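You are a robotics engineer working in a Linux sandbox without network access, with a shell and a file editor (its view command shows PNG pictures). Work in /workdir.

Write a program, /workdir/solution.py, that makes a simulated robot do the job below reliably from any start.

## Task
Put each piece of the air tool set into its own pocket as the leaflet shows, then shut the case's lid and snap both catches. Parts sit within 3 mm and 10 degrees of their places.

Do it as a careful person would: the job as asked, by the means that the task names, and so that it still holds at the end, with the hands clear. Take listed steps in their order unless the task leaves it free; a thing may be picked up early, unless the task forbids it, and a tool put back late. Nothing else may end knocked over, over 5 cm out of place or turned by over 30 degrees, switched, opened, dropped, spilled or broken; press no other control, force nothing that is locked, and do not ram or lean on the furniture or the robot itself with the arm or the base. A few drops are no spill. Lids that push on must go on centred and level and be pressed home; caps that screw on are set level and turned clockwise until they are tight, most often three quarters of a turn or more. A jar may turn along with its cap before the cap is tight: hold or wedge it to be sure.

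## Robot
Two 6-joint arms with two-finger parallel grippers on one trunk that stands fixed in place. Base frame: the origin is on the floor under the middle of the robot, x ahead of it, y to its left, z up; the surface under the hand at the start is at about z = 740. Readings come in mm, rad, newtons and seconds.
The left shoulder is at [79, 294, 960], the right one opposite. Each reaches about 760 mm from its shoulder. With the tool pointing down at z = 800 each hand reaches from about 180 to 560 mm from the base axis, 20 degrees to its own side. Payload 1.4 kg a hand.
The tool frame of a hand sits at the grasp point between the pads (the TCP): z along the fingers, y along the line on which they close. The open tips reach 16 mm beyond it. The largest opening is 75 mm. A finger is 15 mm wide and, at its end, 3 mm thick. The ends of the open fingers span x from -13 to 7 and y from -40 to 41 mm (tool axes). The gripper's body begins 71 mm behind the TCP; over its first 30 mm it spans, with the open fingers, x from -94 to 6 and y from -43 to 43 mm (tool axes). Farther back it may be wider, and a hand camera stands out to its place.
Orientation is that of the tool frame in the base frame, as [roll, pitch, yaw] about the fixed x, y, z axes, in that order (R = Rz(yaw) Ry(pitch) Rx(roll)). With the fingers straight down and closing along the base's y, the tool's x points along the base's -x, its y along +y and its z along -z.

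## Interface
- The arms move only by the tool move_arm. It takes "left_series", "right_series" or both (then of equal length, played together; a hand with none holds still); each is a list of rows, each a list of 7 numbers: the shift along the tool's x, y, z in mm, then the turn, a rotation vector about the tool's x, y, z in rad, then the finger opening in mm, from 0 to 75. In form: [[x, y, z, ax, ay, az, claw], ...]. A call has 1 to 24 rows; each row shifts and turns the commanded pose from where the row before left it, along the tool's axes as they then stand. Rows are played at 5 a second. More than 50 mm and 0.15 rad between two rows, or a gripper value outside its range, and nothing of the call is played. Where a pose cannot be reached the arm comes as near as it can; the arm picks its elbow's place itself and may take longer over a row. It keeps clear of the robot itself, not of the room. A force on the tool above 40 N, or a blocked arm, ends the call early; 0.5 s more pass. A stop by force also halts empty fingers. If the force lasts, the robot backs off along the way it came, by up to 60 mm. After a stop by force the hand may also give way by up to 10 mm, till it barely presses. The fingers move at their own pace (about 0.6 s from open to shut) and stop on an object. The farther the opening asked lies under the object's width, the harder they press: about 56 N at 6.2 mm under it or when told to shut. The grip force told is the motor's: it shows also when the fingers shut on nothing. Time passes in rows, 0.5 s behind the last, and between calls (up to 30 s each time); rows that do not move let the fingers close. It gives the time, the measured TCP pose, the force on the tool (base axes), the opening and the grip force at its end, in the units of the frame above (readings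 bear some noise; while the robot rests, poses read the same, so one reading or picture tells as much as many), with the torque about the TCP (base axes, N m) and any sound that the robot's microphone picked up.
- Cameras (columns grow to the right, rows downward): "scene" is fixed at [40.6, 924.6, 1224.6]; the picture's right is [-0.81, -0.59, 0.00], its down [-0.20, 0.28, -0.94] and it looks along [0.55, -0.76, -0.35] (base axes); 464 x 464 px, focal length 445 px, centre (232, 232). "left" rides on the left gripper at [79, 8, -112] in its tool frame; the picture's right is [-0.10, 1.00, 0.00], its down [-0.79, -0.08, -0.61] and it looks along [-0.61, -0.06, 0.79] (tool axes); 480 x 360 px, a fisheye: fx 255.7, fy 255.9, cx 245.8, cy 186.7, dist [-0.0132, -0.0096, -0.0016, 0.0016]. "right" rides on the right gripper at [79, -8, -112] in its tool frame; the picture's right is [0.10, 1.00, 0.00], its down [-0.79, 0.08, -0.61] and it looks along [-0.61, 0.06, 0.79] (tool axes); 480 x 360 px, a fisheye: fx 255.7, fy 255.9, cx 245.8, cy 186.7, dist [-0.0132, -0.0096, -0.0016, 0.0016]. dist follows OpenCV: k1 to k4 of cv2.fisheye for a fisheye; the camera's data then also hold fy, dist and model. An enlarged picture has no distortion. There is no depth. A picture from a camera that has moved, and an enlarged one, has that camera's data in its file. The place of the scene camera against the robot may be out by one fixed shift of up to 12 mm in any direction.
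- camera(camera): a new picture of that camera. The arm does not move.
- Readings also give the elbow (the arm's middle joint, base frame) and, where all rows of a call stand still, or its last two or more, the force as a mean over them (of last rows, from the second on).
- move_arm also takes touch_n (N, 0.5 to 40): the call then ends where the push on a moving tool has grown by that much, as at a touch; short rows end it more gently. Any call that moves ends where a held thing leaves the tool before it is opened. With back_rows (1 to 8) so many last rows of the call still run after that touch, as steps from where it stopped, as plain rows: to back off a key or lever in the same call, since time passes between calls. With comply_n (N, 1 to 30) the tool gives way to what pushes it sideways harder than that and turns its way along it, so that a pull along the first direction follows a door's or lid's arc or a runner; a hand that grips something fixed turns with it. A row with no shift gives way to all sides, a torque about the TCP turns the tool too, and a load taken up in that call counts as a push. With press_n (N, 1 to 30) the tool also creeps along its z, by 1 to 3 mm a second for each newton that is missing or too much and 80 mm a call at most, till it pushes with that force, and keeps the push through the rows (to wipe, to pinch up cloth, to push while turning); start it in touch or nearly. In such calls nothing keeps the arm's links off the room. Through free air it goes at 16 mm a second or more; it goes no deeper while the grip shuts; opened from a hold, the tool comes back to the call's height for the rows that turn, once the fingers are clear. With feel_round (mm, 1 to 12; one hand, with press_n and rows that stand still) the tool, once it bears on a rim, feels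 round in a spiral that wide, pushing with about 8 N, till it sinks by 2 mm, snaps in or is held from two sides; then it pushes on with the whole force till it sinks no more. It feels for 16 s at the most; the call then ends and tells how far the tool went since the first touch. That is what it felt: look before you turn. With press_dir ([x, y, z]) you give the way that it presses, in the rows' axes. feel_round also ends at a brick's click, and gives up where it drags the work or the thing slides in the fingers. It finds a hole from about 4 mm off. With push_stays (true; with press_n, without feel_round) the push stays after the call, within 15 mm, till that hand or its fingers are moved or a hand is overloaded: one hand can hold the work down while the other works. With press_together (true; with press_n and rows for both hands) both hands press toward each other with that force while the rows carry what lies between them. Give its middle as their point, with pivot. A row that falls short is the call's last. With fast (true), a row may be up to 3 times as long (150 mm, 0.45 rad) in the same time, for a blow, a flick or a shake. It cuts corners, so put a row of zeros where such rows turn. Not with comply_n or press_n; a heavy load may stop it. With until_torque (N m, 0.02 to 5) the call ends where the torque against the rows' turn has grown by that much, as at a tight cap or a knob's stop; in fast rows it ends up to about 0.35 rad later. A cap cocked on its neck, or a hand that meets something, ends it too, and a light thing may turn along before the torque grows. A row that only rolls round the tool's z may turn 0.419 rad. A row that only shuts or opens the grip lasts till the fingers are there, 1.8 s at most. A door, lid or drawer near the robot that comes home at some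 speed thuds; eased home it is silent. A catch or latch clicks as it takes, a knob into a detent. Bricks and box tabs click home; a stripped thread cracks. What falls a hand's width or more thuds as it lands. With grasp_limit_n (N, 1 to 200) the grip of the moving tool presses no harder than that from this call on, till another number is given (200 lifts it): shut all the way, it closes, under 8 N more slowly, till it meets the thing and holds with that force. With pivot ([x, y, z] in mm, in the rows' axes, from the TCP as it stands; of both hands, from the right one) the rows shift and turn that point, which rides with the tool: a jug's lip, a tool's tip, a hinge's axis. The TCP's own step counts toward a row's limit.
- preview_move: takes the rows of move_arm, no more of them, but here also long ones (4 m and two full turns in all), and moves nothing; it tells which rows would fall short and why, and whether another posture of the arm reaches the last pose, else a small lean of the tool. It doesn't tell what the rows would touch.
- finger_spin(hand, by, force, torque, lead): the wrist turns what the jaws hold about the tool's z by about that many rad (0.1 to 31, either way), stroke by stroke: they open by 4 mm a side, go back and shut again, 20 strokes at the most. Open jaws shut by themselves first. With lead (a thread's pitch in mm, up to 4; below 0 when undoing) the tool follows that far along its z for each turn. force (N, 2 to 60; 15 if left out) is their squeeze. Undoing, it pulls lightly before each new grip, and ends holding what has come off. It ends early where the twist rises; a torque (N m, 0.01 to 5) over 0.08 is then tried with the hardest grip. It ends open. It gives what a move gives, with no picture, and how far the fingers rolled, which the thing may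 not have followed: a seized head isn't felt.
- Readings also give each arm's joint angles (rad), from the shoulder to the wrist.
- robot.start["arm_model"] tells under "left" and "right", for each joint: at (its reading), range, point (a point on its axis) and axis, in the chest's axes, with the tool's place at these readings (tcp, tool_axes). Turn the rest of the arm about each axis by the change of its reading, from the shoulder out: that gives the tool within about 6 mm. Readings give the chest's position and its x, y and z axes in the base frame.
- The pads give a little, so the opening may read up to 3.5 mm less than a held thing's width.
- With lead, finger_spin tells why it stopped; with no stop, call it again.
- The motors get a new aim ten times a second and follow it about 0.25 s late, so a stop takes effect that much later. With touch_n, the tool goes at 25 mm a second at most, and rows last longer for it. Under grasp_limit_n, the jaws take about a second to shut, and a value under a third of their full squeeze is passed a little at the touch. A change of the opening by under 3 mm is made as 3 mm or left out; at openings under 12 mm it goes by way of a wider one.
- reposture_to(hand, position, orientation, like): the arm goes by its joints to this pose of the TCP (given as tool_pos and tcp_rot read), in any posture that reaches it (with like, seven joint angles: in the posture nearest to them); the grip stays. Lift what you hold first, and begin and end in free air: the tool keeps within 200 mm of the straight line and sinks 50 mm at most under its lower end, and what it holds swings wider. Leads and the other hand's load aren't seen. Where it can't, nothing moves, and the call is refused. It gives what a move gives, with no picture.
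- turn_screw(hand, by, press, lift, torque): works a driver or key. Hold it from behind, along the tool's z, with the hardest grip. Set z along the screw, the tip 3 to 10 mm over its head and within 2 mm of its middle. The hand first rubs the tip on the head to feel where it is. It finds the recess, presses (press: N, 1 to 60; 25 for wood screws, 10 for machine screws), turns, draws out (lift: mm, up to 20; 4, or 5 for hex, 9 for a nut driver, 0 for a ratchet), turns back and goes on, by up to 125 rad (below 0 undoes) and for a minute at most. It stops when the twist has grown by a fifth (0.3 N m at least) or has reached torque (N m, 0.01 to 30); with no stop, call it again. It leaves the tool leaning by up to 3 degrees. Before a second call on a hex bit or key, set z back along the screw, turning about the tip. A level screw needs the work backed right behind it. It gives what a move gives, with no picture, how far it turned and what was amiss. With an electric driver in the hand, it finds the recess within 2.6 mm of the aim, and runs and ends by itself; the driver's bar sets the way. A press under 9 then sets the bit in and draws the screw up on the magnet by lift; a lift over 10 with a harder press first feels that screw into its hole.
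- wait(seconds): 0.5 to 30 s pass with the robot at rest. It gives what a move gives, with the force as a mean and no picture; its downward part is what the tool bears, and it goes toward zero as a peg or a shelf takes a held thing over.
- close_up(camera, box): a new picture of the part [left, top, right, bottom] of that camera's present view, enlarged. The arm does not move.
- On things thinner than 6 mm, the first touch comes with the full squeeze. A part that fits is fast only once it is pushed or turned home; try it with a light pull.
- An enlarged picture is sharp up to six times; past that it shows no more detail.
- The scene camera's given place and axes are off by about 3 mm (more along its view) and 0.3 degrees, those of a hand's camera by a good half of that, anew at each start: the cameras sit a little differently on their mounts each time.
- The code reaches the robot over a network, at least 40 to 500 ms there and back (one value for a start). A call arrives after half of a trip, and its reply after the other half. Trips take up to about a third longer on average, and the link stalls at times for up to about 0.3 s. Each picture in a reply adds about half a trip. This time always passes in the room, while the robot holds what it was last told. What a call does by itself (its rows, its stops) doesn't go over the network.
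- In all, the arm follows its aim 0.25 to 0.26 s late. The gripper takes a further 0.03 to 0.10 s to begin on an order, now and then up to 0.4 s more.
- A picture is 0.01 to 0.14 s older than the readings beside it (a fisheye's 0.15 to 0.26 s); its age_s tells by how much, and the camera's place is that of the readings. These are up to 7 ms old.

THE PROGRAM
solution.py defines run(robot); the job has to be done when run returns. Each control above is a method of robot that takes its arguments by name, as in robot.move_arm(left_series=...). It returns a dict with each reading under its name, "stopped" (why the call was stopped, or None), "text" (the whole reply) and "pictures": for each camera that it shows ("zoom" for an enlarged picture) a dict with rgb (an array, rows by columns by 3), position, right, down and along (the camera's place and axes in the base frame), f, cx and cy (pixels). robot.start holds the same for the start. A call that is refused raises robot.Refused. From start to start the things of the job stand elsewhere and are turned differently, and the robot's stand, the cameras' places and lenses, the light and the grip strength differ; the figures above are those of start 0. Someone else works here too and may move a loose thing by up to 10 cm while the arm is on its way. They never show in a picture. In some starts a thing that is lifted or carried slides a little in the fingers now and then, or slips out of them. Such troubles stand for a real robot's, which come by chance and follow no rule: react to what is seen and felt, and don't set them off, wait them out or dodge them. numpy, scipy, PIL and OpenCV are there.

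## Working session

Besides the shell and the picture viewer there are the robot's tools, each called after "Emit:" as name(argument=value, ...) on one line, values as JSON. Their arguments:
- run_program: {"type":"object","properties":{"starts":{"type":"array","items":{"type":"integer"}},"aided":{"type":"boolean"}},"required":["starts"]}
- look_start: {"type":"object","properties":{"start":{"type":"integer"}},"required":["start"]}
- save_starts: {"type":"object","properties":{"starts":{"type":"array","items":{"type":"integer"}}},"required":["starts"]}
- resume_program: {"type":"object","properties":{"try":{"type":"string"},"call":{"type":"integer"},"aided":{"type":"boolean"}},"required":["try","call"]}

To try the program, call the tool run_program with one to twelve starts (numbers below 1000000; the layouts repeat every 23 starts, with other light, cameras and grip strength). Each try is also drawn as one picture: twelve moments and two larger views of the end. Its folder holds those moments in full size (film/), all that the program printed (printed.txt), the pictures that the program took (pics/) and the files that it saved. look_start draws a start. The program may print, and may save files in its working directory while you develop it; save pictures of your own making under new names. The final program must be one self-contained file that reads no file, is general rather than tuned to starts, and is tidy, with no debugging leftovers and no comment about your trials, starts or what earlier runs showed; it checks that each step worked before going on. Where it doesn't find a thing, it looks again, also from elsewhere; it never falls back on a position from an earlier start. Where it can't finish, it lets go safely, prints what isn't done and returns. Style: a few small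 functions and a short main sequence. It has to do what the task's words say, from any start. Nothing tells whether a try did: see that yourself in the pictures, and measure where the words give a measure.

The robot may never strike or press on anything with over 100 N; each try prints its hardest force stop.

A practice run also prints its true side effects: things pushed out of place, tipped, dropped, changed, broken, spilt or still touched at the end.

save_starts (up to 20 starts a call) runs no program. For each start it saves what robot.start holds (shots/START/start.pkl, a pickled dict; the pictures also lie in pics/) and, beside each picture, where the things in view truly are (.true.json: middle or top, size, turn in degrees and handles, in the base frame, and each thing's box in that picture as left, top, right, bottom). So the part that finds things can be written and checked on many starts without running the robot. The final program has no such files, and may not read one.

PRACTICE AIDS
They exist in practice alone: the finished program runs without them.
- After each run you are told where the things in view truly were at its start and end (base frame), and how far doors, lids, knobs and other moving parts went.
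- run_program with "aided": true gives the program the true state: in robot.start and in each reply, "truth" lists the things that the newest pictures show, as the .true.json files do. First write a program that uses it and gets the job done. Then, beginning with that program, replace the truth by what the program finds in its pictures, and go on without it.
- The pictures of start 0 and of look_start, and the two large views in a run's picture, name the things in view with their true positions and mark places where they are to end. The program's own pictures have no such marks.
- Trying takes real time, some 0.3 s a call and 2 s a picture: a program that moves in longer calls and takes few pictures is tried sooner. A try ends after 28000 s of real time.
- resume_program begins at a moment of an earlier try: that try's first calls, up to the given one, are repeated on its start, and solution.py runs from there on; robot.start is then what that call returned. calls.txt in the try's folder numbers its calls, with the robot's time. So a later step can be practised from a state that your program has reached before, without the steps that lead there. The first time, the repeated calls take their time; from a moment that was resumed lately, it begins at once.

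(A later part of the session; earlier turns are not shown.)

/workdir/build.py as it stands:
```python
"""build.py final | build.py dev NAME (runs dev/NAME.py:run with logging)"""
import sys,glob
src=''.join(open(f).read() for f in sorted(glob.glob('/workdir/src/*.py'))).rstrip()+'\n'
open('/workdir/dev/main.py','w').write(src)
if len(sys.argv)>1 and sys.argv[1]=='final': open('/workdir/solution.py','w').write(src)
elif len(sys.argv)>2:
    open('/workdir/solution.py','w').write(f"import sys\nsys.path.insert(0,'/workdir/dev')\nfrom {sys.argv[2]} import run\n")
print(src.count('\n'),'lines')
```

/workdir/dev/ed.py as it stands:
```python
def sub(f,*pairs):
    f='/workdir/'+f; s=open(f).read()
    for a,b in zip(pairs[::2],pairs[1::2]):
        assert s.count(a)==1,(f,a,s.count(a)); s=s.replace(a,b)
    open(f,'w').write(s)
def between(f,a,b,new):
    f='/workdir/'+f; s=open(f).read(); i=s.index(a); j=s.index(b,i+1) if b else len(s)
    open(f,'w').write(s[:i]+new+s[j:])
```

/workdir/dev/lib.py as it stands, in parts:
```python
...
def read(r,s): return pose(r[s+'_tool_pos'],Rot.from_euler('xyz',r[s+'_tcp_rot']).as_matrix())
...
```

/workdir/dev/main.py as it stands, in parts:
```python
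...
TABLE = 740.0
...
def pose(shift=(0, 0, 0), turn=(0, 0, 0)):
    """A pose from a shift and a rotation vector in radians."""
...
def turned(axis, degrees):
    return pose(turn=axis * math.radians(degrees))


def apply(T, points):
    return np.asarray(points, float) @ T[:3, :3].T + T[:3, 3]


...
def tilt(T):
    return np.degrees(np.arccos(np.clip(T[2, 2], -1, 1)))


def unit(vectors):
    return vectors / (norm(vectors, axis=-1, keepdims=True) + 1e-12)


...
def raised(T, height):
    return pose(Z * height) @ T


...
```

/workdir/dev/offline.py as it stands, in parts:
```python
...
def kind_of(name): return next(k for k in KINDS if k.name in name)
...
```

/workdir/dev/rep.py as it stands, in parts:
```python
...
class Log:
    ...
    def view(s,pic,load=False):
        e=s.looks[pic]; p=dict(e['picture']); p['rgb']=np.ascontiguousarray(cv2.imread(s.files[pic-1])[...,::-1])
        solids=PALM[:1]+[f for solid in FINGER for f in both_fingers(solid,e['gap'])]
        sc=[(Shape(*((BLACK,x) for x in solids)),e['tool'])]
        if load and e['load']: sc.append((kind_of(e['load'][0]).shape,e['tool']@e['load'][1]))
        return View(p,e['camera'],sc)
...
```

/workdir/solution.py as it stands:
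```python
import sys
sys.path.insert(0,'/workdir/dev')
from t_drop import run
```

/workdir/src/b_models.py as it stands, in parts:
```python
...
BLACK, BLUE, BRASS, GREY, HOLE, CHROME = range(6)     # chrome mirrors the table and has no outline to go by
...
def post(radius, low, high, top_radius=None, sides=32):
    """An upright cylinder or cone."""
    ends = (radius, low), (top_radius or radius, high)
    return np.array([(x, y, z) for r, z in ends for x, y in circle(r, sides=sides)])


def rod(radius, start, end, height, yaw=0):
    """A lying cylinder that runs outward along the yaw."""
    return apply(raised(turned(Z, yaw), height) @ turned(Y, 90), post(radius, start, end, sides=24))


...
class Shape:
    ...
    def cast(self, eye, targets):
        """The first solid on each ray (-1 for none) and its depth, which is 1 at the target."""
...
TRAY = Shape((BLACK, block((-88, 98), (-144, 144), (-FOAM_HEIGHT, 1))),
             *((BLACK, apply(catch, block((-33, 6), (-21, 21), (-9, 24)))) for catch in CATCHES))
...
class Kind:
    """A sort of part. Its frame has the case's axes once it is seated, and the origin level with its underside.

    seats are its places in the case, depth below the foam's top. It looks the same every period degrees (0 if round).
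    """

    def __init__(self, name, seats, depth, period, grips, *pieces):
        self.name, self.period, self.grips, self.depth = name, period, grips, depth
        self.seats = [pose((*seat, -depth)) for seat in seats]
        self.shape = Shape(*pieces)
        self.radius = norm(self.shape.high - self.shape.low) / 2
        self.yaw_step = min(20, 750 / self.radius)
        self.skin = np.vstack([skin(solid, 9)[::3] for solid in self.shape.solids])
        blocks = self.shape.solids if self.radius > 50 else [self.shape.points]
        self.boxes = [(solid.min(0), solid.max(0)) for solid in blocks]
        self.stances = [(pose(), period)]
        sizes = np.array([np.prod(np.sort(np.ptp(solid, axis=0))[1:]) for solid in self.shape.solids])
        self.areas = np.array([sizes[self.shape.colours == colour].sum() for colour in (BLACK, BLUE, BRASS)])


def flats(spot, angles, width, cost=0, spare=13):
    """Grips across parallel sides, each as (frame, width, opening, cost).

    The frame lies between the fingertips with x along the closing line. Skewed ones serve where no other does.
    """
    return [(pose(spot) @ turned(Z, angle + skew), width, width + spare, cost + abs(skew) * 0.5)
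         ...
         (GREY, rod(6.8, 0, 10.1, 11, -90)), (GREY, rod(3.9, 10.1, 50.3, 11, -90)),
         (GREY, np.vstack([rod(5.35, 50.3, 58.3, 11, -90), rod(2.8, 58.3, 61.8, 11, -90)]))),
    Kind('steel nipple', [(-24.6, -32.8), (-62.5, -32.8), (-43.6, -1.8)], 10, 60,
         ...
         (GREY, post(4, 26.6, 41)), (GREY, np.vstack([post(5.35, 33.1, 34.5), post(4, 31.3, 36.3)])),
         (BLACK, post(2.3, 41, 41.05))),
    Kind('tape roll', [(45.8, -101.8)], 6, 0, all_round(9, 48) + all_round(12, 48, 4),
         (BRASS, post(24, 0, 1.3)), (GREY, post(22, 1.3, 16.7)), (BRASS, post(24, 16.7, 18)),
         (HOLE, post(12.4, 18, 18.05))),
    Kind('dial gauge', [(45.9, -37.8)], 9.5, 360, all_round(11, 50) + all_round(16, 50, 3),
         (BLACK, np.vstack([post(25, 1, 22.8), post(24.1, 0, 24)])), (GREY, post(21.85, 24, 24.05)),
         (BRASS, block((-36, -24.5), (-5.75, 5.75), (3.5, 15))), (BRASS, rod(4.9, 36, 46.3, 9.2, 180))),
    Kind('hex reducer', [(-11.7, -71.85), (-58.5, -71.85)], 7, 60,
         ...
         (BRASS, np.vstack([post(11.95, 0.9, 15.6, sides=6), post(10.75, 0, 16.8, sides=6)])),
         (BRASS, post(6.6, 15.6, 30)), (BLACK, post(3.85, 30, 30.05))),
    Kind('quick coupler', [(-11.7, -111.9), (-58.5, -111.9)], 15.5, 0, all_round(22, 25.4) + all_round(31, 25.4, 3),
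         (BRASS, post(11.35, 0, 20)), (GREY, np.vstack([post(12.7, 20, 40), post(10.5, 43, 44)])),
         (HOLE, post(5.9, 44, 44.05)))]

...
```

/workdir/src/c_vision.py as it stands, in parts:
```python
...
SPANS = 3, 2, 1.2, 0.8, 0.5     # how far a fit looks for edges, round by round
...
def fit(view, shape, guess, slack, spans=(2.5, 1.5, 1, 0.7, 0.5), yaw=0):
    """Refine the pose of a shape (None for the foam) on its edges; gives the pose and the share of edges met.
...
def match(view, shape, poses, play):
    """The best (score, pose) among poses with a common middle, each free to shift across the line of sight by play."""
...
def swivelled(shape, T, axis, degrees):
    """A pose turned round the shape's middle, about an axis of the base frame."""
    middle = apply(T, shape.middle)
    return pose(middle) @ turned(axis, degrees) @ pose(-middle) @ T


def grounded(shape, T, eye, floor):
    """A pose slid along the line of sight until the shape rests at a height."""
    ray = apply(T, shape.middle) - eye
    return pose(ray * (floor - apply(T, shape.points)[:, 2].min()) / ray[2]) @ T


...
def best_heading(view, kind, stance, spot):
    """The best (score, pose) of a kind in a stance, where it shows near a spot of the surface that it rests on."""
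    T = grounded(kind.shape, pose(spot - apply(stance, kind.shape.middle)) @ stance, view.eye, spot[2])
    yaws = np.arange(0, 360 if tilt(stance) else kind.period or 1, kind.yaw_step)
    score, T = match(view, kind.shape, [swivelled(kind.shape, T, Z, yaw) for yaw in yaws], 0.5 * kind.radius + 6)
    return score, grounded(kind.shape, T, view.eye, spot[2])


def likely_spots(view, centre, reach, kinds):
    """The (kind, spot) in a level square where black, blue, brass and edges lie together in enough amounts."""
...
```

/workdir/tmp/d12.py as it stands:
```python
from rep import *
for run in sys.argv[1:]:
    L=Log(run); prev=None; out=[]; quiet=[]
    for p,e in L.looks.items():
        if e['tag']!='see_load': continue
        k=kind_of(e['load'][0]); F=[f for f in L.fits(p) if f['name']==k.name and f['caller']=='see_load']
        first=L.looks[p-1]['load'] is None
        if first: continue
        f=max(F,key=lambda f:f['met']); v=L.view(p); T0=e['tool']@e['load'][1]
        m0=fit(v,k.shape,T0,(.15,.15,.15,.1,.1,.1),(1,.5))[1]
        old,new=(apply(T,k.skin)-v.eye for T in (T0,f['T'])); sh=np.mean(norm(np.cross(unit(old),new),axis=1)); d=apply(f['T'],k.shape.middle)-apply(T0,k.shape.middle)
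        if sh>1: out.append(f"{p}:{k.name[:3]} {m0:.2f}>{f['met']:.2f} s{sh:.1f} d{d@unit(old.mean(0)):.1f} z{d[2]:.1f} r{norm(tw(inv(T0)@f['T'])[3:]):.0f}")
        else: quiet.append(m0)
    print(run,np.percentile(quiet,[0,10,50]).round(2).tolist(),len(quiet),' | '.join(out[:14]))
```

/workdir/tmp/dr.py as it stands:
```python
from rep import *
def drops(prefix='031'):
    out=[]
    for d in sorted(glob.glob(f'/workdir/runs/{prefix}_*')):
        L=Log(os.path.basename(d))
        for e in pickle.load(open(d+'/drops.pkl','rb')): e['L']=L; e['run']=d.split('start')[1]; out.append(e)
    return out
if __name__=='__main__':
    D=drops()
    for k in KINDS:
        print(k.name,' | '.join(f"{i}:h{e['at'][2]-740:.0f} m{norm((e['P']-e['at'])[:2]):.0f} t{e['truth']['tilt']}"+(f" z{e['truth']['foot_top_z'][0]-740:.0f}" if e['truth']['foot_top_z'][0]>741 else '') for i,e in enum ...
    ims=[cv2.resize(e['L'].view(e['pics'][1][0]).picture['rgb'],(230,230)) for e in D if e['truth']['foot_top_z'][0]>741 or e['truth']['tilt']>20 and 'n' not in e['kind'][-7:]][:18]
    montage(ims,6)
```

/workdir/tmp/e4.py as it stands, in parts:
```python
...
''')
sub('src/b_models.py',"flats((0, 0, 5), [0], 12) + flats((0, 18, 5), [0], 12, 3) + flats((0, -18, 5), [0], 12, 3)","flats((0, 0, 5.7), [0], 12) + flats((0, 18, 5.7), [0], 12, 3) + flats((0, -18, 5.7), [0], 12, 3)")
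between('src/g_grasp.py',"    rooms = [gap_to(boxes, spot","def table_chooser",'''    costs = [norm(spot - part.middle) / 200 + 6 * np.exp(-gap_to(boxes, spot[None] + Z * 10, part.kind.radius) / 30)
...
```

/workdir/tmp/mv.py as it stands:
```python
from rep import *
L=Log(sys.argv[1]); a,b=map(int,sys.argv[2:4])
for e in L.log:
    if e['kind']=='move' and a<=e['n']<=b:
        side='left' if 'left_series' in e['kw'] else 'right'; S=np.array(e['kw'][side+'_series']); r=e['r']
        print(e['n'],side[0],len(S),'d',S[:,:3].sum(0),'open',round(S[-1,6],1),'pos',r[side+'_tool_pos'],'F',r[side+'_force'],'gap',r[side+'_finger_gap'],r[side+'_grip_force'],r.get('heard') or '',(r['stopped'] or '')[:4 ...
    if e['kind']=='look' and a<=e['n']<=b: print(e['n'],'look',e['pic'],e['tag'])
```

View /workdir/tmp/a.png

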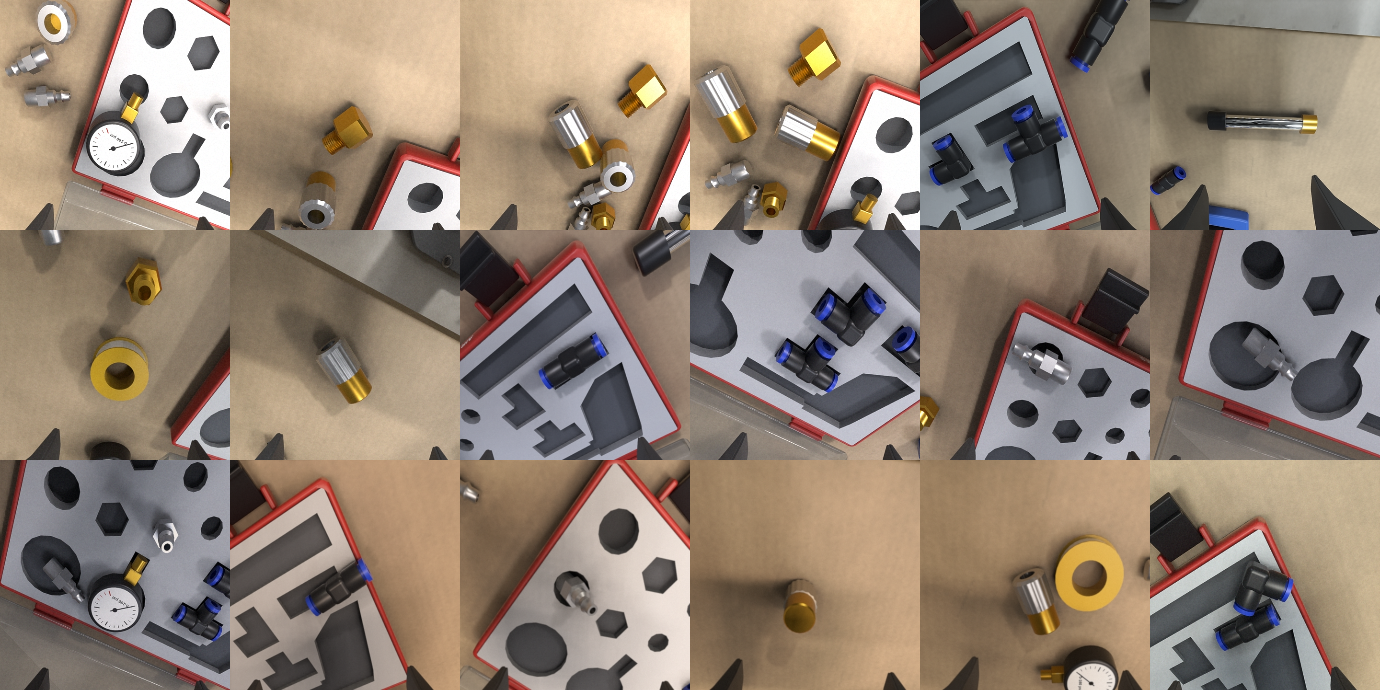

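```bash
cd /workdir; grep -l 'slipped' runs/031*/notes.txt; grep -l 'does not go' runs/031*/notes.txt; R=$(grep -l 'slipped' runs/031*/notes.txt | head -1 | cut -d/ -f2); W=170 ./n $R 125 153; ./py tmp/mv.py $R 136 152 | cut -c1-170
```

```text
runs/031_start8/notes.txt
runs/031_start15/notes.txt
runs/031_start4/notes.txt
[133] DROP tee connector h 62 moved 31 case [-19. 335. -16.] tilt 0 z [740.0, 757.0]
[135] again pic 62 tire chuck (array([-1. , 0. , -0.1]), 0)
[135] PICK tire chuck left [407.7 355.9 749. ] z0 0.00 yaw 34 pitch 0 w 12 t 316.80
[140] reply: stopped in row 6 (left hand): the held thing left the tool; the commanded pose is now the measured one ['stopped in row 6 (left hand): the held thing left th
[140] !! the tire chuck slipped out of the jaws
[143] RELOCATE pic 64 left met 1.00 [460.7 70.3] 2.50
[145] again pic 65 blow gun (array([ 6.4, -0.8, 0.2]), 0)
[145] PICK blow gun left [545.7 311.3 751.1] z0 0.00 yaw -73 pitch -15 w 21.70 t 341.90
[151] load pic 67 met 0.86 n 1 gap 22.30 grip [ 0. 0.6 0.7 0.4 1.2 -0.2]
[152] reply: stopped in row 6 (left hand): the held thing left the tool; the commanded pose is now the measured one ['stopped in row 6 (left hand): the held thing left th
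[152] !! the blow gun slipped out of the jaws
136 l 4 d [ 4.5  1.7 11.5] open 25.0 pos [416.0, 337.2, 787.8] F [1.5, 0.5, 0.5] gap 24.8 0.1  
137 look 63 look_at_table
138 l 16 d [ 1.4 -0.7 27.6] open 25.0 pos [416.6, 335.7, 761.9] F [-0.4, 1.2, 2.0] gap 24.8 0.0  
139 l 3 d [0. 0. 0.] open 0.0 pos [416.4, 335.7, 761.8] F [-0.3, 1.1, 2.3] gap 11.2 37.2  
140 l 6 d [ -8.2  -1.1 -26.8] open 0.0 pos [417.2, 336.6, 777.8] F [1.1, 0.7, -0.4] gap 0.0 30.3  stopped in row 6 (left hand): the held t
141 l 9 d [ -4.7  -0.2 -55. ] open 0.0 pos [416.5, 336.3, 826.8] F [-1.5, 0.5, -2.8] gap 0.0 30.4  
142 l 14 d [  22.2 -275.8 -168. ] open 0.0 pos [394.5, 70.9, 990.4] F [-0.9, 2.0, -3.0] gap 0.0 30.6  
143 look 64 relocate_case
144 l 16 d [113.3 252.6 178.8] open 45.7 pos [578.1, 315.8, 803.8] F [-7.2, 0.0, 0.1] gap 45.7 0.1  
145 look 65 look_at_table
146 l 10 d [-5.5  6.2  5.2] open 30.7 pos [588.4, 314.9, 801.3] F [-7.9, 0.8, -0.4] gap 30.6 0.2  
147 look 66 look_at_table
148 l 23 d [ 4.8 -0.6 31.2] open 30.7 pos [588.0, 312.4, 770.3] F [1.1, -0.8, 0.5] gap 30.6 0.1  
149 l 3 d [0. 0. 0.] open 0.0 pos [587.6, 312.3, 770.1] F [-7.6, 0.4, 1.0] gap 22.3 36.7  
150 l 11 d [-10.2   4.3 -29.8] open 0.0 pos [589.8, 311.8, 790.6] F [4.5, 0.8, -0.8] gap 22.3 36.4  
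151 look 67 see_load
152 l 7 d [-21.8 -66.6 -55.6] open 0.0 pos [542.2, 281.4, 840.5] F [0.8, -0.6, 0.6] gap 0.0 0.1  stopped in row 6 (left hand): the held t
```

```bash
cd /workdir; for d in runs/02[3-9]_* runs/03*; do [ -f $d/notes.txt ] && echo "$(basename $d | sed 's/_start/:/') $(grep -c PICK $d/notes.txt)/$(grep -c 'reply.*left the tool' $d/notes.txt)$(grep -o '[a-z]* slipped' $d/notes.txt | cut -c1-3 | tr '\n' ',')"; done | sort -t: -k2 -n | tr '\n' ' '
```

```text
023:0 0/0 026:0 0/0 031:0 13/0 025:01 5/0 027:1 12/1gun, 028:1 0/0 029:1 12/0 030:1 11/1 024:2 8/0 025:02 12/0 027:2 16/0 024:4 3/0 025:4 8/0 027:4 16/0 031:4 13/0 024:5 0/0 025:5 12/1gau, 031:6 12/0 025:7 3/0 027:7 14/0 031:7 14/0 031:8 14/2chu,gun, 025:9 19/0 029:12 19/0 030:13 17/0 030:14 20/0 031:15 13/0 025:16 1/0 027:16 1/0 029:16 1/0 030:16 20/0 029:19 9/0 030:19 13/1gau, 029:21 0/0 030:21 7/0 025:22 10/0 027:22 10/0 029:22 21/1gun, 
```

```bash
cd /workdir; cat > dev/t_firm.py <<'E'
import pickle
def run(robot):
    L=pickle.load(open('/workdir/runs/031_start8/log.pkl','rb'))
    kw=dict(next(e for e in L if e['kind']=='move' and e['n']==152)['kw'])
    r=robot.move_arm(**kw,grasp_limit_n=200); print(r['stopped'],r['left_finger_gap'],r['left_grip_force'])
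E
python3 build.py dev t_firm; ./py tmp/d12.py 029_start1 030_start1 029_start12 029_start19 030_start19 031_start8 029_start22 025_start5 | cut -c1-420
```

```text
1616 lines
029_start1 [0.69, 0.79, 0.92] 15 63:tee 0.43>0.93 s1.3 d1.7 z-2.2 r2 | 80:blo 0.29>0.80 s2.7 d-1.1 z0.4 r5 | 85:blo 0.54>0.62 s3.4 d-1.0 z-1.8 r3 | 87:blo 0.53>0.66 s2.2 d1.7 z-2.3 r2 | 103:ste 0.60>0.86 s1.1 d3.6 z-3.1 r3
030_start1 [0.69, 0.7, 0.89] 12 
029_start12 [0.71, 0.86, 0.93] 25 129:dia 0.57>0.93 s1.7 d6.2 z-1.0 r5
029_start19 [0.75, 0.87, 0.92] 10 63:tir 0.88>1.00 s1.3 d1.8 z-2.3 r0
030_start19 [0.49, 0.62, 0.72] 31 125:ste 0.68>0.97 s1.0 d0.8 z-1.4 r1
031_start8 [0.81, 0.86, 0.95] 5 
029_start22 [0.59, 0.7, 0.87] 47 105:blo 0.72>0.73 s1.7 d-4.8 z2.8 r3 | 107:blo 0.67>0.84 s1.1 d-3.0 z2.0 r1 | 111:blo 0.77>0.81 s1.0 d-5.4 z3.2 r1 | 115:blo 0.71>0.76 s1.0 d-3.8 z2.2 r1 | 119:blo 0.73>0.81 s1.2 d-3.6 z1.9 r2 | 125:blo 0.64>0.76 s1.3 d-2.0 z1.6 r2 | 127:blo 0.59>0.76 s1.4 d-4.0 z2.0 r1 | 134:blo 0.45>0.86 s1.4 d-3.7 z1.1 r3 | 140:blo 0.79>0.74 s2.1 d0.8 z0.5 r2 | 142:blo 0.73>0.85 s1.3 d-6.8 z3.6 r1 
025_start5 [0.71, 0.79, 0.91] 18 79:blo 0.84>0.91 s1.4 d-0.3 z2.2 r4 | 85:blo 0.64>0.77 s1.4 d-6.4 z3.3 r2 | 87:blo 0.51>0.83 s2.1 d7.9 z-5.9 r1 | 103:ste 0.58>0.86 s1.3 d3.2 z-3.3 r3
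```

Emit:
resume_program(try="031_start8", call=151, aided=true)

```text
start 8: the program ran to its end; ended at 361 s after 1 calls; force stops 0; side effects: none; picture: runs/032_start8/film.png
truly, at the start (base frame, mm): blow gun middle [553.0, 285.0, 751.0], turned -152.0 degrees; dial gauge middle [602.0, -365.0, 752.0], turned 98.0 degrees; thread tape roll middle [408.0, -191.0, 749.0], turned -119.0 degrees; tire chuck middle [417.0, 337.0, 749.0], turned -137.0 degrees; quick coupler middle [320.0, -94.0, 762.0], turned 155.0 degrees; hex reducer middle [294.0, 104.0, 755.0], turned -74.0 degrees; quick coupler middle [379.0, -305.0, 762.0], turned 131.0 degrees; hex reducer middle [324.0, -266.0, 755.0], turned 36.0 degrees; steel nipple middle [677.0, -172.0, 760.0], turned 29.0 degrees; steel nipple middle [309.0, -378.0, 760.0], turned -53.0 degrees; steel nipple middle [525.0, -333.0, 760.0], turned 92.0 degrees; tee connector middle [415.0, 540.0, 748.0], turned 18.0 degrees; elbow connector middle [322.0, 234.0, 748.0], turned 53.0 degrees; straight connector middle [334.0, 446.0, 748.0], turned 26.0 degrees; left case catch middle [346.0, 135.0, 757.0], turned to 60.0 degrees (shut 0.0, open 60.0); right case catch middle [346.0, -35.0, 757.0], turned to 60.0 degrees (shut 0.0, open 60.0)
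truly, at the end (base frame, mm): blow gun middle [503.0, 276.0, 751.0], turned -124.0 degrees; dial gauge middle [602.0, -365.0, 752.0], turned 98.0 degrees; thread tape roll middle [408.0, -191.0, 749.0], turned -119.0 degrees; tire chuck middle [421.0, 335.0, 749.0], turned -148.0 degrees; quick coupler middle [320.0, -94.0, 762.0], turned 155.0 degrees; hex reducer middle [294.0, 104.0, 755.0], turned -74.0 degrees; quick coupler middle [379.0, -305.0, 762.0], turned 131.0 degrees; hex reducer middle [324.0, -266.0, 755.0], turned 36.0 degrees; steel nipple middle [677.0, -172.0, 760.0], turned 29.0 degrees; steel nipple middle [309.0, -378.0, 760.0], turned -53.0 degrees; steel nipple middle [525.0, -333.0, 760.0], turned 92.0 degrees; tee connector middle [419.0, 384.0, 748.0], turned -4.0 degrees; elbow connector middle [429.0, 86.0, 767.0], turned -90.0 degrees; straight connector middle [367.0, 412.0, 749.0], turned -1.0 degrees; clear case lid middle [600.0, 50.0, 843.0], turned to 108.0 degrees (shut 0.0, open 108.0); left case catch middle [346.0, 135.0, 757.0], turned to 60.0 degrees (shut 0.0, open 60.0)
truly, parts that move: left case catch turns from 0 (shut) to 60 (open) degrees: 60 at the start, 60 to 60 on the way, 60 at the end; right case catch turns from 0 (shut) to 60 (open) degrees: 60 at the start, 60 to 60 on the way, 60 at the end; clear case lid turns from 0 (shut) to 108 (open) degrees: 108 at the start, 108 to 108 on the way, 108 at the end
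stopped in row 6 (left hand): the held thing left the tool; the commanded pose is now the measured one 0.0 33.8
```

```bash
cd /workdir; cat > tmp/e5.py <<'E'
from ed import *
sub('src/b_models.py','''It looks the same every period degrees (0 if round).
    """

    def __init__(self, name, seats, depth, period, grips, *pieces):''','''It looks the same every period degrees (0 if round).
    sides are the turns after which it can rest on its side; flips tells that it looks different upside down.
    """

    def __init__(self, name, seats, depth, period, grips, *pieces, sides=(), flips=False):''',
"        self.stances = [(pose(), period)]\n","""        self.stances = [[self.resting(turn) for turn in turns] for turns in ([pose()], sides, [turned(X, 180)] * flips)]
""",
'''(BLACK, BLUE, BRASS)])

''','''(BLACK, BLUE, BRASS)])

    def resting(self, turn):
        """The pose of the turned part with its middle above the origin and its underside level with it."""
        T = turn @ pose(-self.shape.middle)
        return raised(T, -apply(T, self.shape.points)[:, 2].min())

''',
"rod(2.8, 58.3, 61.8, 11, -90)]))),","rod(2.8, 58.3, 61.8, 11, -90)])),\n         sides=[turned(Y, 90)], flips=True),",
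"(BLACK, post(2.3, 41, 41.05))),","(BLACK, post(2.3, 41, 41.05)), sides=[turned(X, 90)]),",
"(HOLE, post(12.4, 18, 18.05))),","(HOLE, post(12.4, 18, 18.05)), sides=[turned(X, 90)]),",
"(BRASS, rod(4.9, 36, 46.3, 9.2, 180))),","(BRASS, rod(4.9, 36, 46.3, 9.2, 180)),\n         sides=[turned(X, 90 * way) @ turned(Z, 26 * way) for way in (1, -1)], flips=True),",
"(BLACK, post(3.85, 30, 30.05))),","(BLACK, post(3.85, 30, 30.05)), sides=[turned(X, 90)], flips=True),",
"(HOLE, post(5.9, 44, 44.05)))]","(HOLE, post(5.9, 44, 44.05)), sides=[turned(X, 90)], flips=True)]")
s=open('/workdir/src/c_vision.py').read()
s+='''

def settle(view, kind, T):
    """Turn a pose any way until it matches best. Gives (merit, pose), with the middle at the same height."""
    shape, height = kind.shape, apply(T, kind.shape.middle)[2]
    for step in (20, 20, 10, 10):
        turns = [swivelled(shape, T, axis, angle) for axis in (X, Y, Z) for angle in (-step, step)]
        score, T = match(view, shape, [T] + turns, 8)
    T, met = fit(view, shape, T, (5, 5, 5, 8, 8, 8), SPANS)
    ray = apply(T, shape.middle) - view.eye
    return score + met, pose(ray * ((height - view.eye[2]) / ray[2] - 1)) @ T


def fallen_poses(view, kind, spots, case):
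    """How a part may lie near any of the spots, in any posture, as (merit, pose), the best first."""
    found = []
    for spot in spots:
        on_case = TRAY.cast(apply(inv(case), view.eye), apply(inv(case), [spot]))[0][0] >= 0
        floor = case[2, 3] - 3 if on_case else TABLE
        leanings = [turned(X, angle) for angle in (30, 60, 120) if on_case and kind.period <= 60]
        spot = spot + (view.eye - spot) * (floor + 10 - spot[2]) / (view.eye - spot)[2] - 10 * Z
        found += [best_heading(view, kind, stance, spot) for stance in sum(kind.stances, leanings)]
    found = sorted(found, key=lambda entry: -entry[0])[:8]
    return sorted((settle(view, kind, T) for score, T in found if score > 0.2), key=lambda entry: -entry[0])
'''
s=s.replace("T = grounded(kind.shape, pose(spot - apply(stance, kind.shape.middle)) @ stance, view.eye, spot[2])","T = grounded(kind.shape, pose(spot - apply(stance, kind.shape.middle)) @ stance, view.eye, spot[2])")
s=s.replace("yaws = np.arange(0, 360 if tilt(stance) else kind.period or 1, kind.yaw_step)","yaws = np.arange(0, 360 if 1 < tilt(stance) < 179 else kind.period or 1, kind.yaw_step)")
open('/workdir/src/c_vision.py','w').write(s)
E
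./py tmp/e5.py; python3 build.py; grep -n "def best_heading" -A8 src/c_vision.py
cat > tmp/f1.py <<'E'
from dr import *
import time
D=drops()
def prep(e,j):
    pic,aim,rad=e['pics'][j]; v=e['L'].view(pic)
    v.screens+=[(kind_of(n).shape,T) for n,T in e['known']]
    return v,aim,rad
def raymiss(v,T,k,P): return norm(np.cross(unit(apply(T,k.shape.middle)-v.eye),P-v.eye))
if __name__=='__main__':
  for i in map(int,sys.argv[1:]):
    e=D[i]; k=kind_of(e['kind']); o=[]; t=time.time()
    for j in range(4):
        v,aim,rad=prep(e,j)
        spots=[s for _,s in likely_spots(v,np.r_[aim[:2],755],rad if j==0 else 30,[k])]
        F=fallen_poses(v,k,spots,e['case'])
        good=[f for f in F if raymiss(v,f[1],k,e['P'])<20]; bad=[f[0] for f in F if raymiss(v,f[1],k,e['P'])>=20]
        o.append((f"{good[0][0]:.2f} t{tilt(good[0][1]):.0f}" if good else '-')+(f'/{max(bad):.2f}' if bad else '')+(f' n{len(spots)}' if j==0 else ''))
    print(i,k.name[:5],'t',e['truth']['tilt'],'C' if e['truth']['foot_top_z'][0]>741 else '',' | '.join(o),f'{time.time()-t:.0f}s',flush=True)
E
./py tmp/f1.py $(seq 0 23) > tmp/o1.txt & ./py tmp/f1.py $(seq 24 47) > tmp/o2.txt; wait; cat tmp/o1.txt tmp/o2.txt
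```

```text
1648 lines
229:def best_heading(view, kind, stance, spot):
230-    """The best (score, pose) of a kind in a stance, where it shows near a spot of the surface that it rests on."""
231-    T = grounded(kind.shape, pose(spot - apply(stance, kind.shape.middle)) @ stance, view.eye, spot[2])
232-    yaws = np.arange(0, 360 if 1 < tilt(stance) < 179 else kind.period or 1, kind.yaw_step)
233-    score, T = match(view, kind.shape, [swivelled(kind.shape, T, Z, yaw) for yaw in yaws], 0.5 * kind.radius + 6)
234-    return score, grounded(kind.shape, T, view.eye, spot[2])
235-
236-
237-def likely_spots(view, centre, reach, kinds):
0 strai t 93  1.71 t21/0.70 n2 | 1.67 t39 | 1.61 t18 | 1.52 t13 11s
1 tee c t 180  1.39 t24 n2 | 1.51 t7 | 1.67 t1 | 1.67 t1 8s
2 steel t 90  -/0.81 n6 | 1.29 t95 | 1.23 t89 | 1.36 t92 22s
3 steel t 90  1.25 t76/0.80 n7 | 1.24 t82/1.03 | -/0.64 | 1.26 t89 20s
4 tape  t 0  1.92 t1/0.80 n2 | 1.87 t1 | 1.86 t1 | 1.78 t1 17s
5 dial  t 0 C 1.04 t33 n2 | -/0.90 | 1.42 t1 | - 13s
6 hex r t 90  1.81 t94 n3 | 1.79 t93 | 1.83 t92 | 1.50 t98 27s
7 hex r t 0  1.45 t0/1.54 n6 | 1.44 t0 | 1.31 t1 | 0.67 t130/0.81 28s
8 quick t 90  1.16 t87/0.80 n4 | 1.40 t89 | 1.46 t89 | 1.41 t89 17s
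9 quick t 90  1.34 t83/0.63 n2 | 0.94 t89/0.82 | -/0.50 | 0.68 t98 17s
10 strai t 86  1.65 t6/0.93 n3 | 1.67 t6 | 1.17 t14 | 1.73 t1 10s
11 tee c t 0 C - n2 | - | - | 1.30 t1 4s
12 tire  t 71  1.46 t51 n1 | - | 1.34 t17 | - 4s
13 blow  t 0  1.28 t1/0.72 n1 | 1.20 t3 | 1.15 t2/0.49 | 1.31 t2/0.77 18s
14 steel t 90  1.02 t77/0.83 n7 | 0.88 t81 | 1.15 t109 | 1.27 t89 18s
15 steel t 90  0.90 t105/0.89 n4 | 0.98 t80 | 0.73 t82 | - 10s
16 tape  t 180  1.64 t6/0.60 n3 | 1.74 t0 | 1.81 t0 | 1.70 t2 20s
17 hex r t 0  1.56 t2 n1 | 1.62 t0 | 1.72 t1 | 1.65 t0 18s
18 quick t 90  1.19 t91/0.78 n2 | 0.74 t160/0.63 | 1.15 t94 | 1.30 t89 17s
19 strai t 64 C -/0.82 n2 | - | - | - 5s
20 tee c t 0 C - n2 | 1.13 t1 | 1.20 t2 | - 9s
21 blow  t 0  1.45 t6 n1 | 1.48 t4 | 1.66 t2/0.73 | 1.26 t14 23s
22 steel t 92 C 1.15 t113/1.10 n10 | - | 0.69 t64/0.77 | - 30s
23 steel t 81 C -/1.08 n9 | 1.16 t81 | 1.04 t100 | -/0.69 27s
24 dial  t 0 C 1.15 t1 n3 | - | - | - 11s
25 hex r t 0  1.76 t133 n1 | 1.75 t1 | 1.77 t1 | 1.77 t0 17s
26 strai t 0 C 1.16 t1 n2 | 1.18 t5 | - | - 6s
27 tee c t 0  1.58 t0 n1 | -/0.95 | 1.59 t1 | 1.27 t2 7s
28 blow  t 23  1.39 t20/0.42 n1 | 0.90 t8/0.61 | 1.11 t21/0.66 | 1.04 t25/0.53 17s
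29 steel t 90  1.15 t77/0.62 n8 | 1.18 t96 | 0.90 t80 | 1.10 t106 15s
30 steel t 33 C -/1.05 n10 | 0.93 t133 | -/0.65 | 0.91 t119 29s
31 tape  t 0  1.55 t18/0.71 n3 | 1.74 t2 | 1.75 t1 | 1.35 t2 16s
32 dial  t 0  1.79 t0/0.74 n2 | - | 1.41 t1 | 1.50 t2 23s
33 quick t 180  1.36 t140 n1 | 1.34 t165 | 1.40 t178/0.76 | 1.48 t179 17s
34 quick t 90  1.20 t87/1.52 n3 | 1.40 t86 | 1.27 t87 | 1.35 t86 19s
35 elbow t 0 C 0.99 t33 n1 | - | 1.05 t24 | - 5s
36 tire  t 6  -/0.52 n1 | - | 1.52 t3 | - 4s
37 steel t 0  1.67 t1/0.92 n5 | 1.25 t1 | 1.12 t2 | 1.32 t2 15s
38 dial  t 180  1.71 t180 n1 | 1.70 t180 | 1.87 t179 | 1.67 t179 24s
39 hex r t 0  -/1.09 n3 | 1.74 t0 | 1.80 t1 | 1.73 t1 22s
40 hex r t 90  1.74 t93/0.75 n2 | 1.82 t92 | 1.76 t92 | 1.86 t91 22s
41 strai t 0  -/1.47 n2 | -/1.58 | -/1.23 | 1.66 t45 8s
42 tee c t 0  -/1.54 n2 | 1.29 t21 | -/1.54 | - 7s
43 steel t 90  0.91 t21 n4 | 0.96 t89 | 1.31 t102 | 0.94 t16 10s
44 steel t 90  1.13 t115/0.95 n8 | - | - | 1.27 t121 26s
45 dial  t 0  1.81 t1 n1 | - | 1.78 t1 | - 14s
46 hex r t 0  1.84 t116/1.04 n4 | 1.57 t0 | 1.85 t0 | 1.85 t0 27s
47 quick t 90  1.21 t88 n3 | 1.34 t88 | 1.47 t90 | 1.47 t88 14s
```

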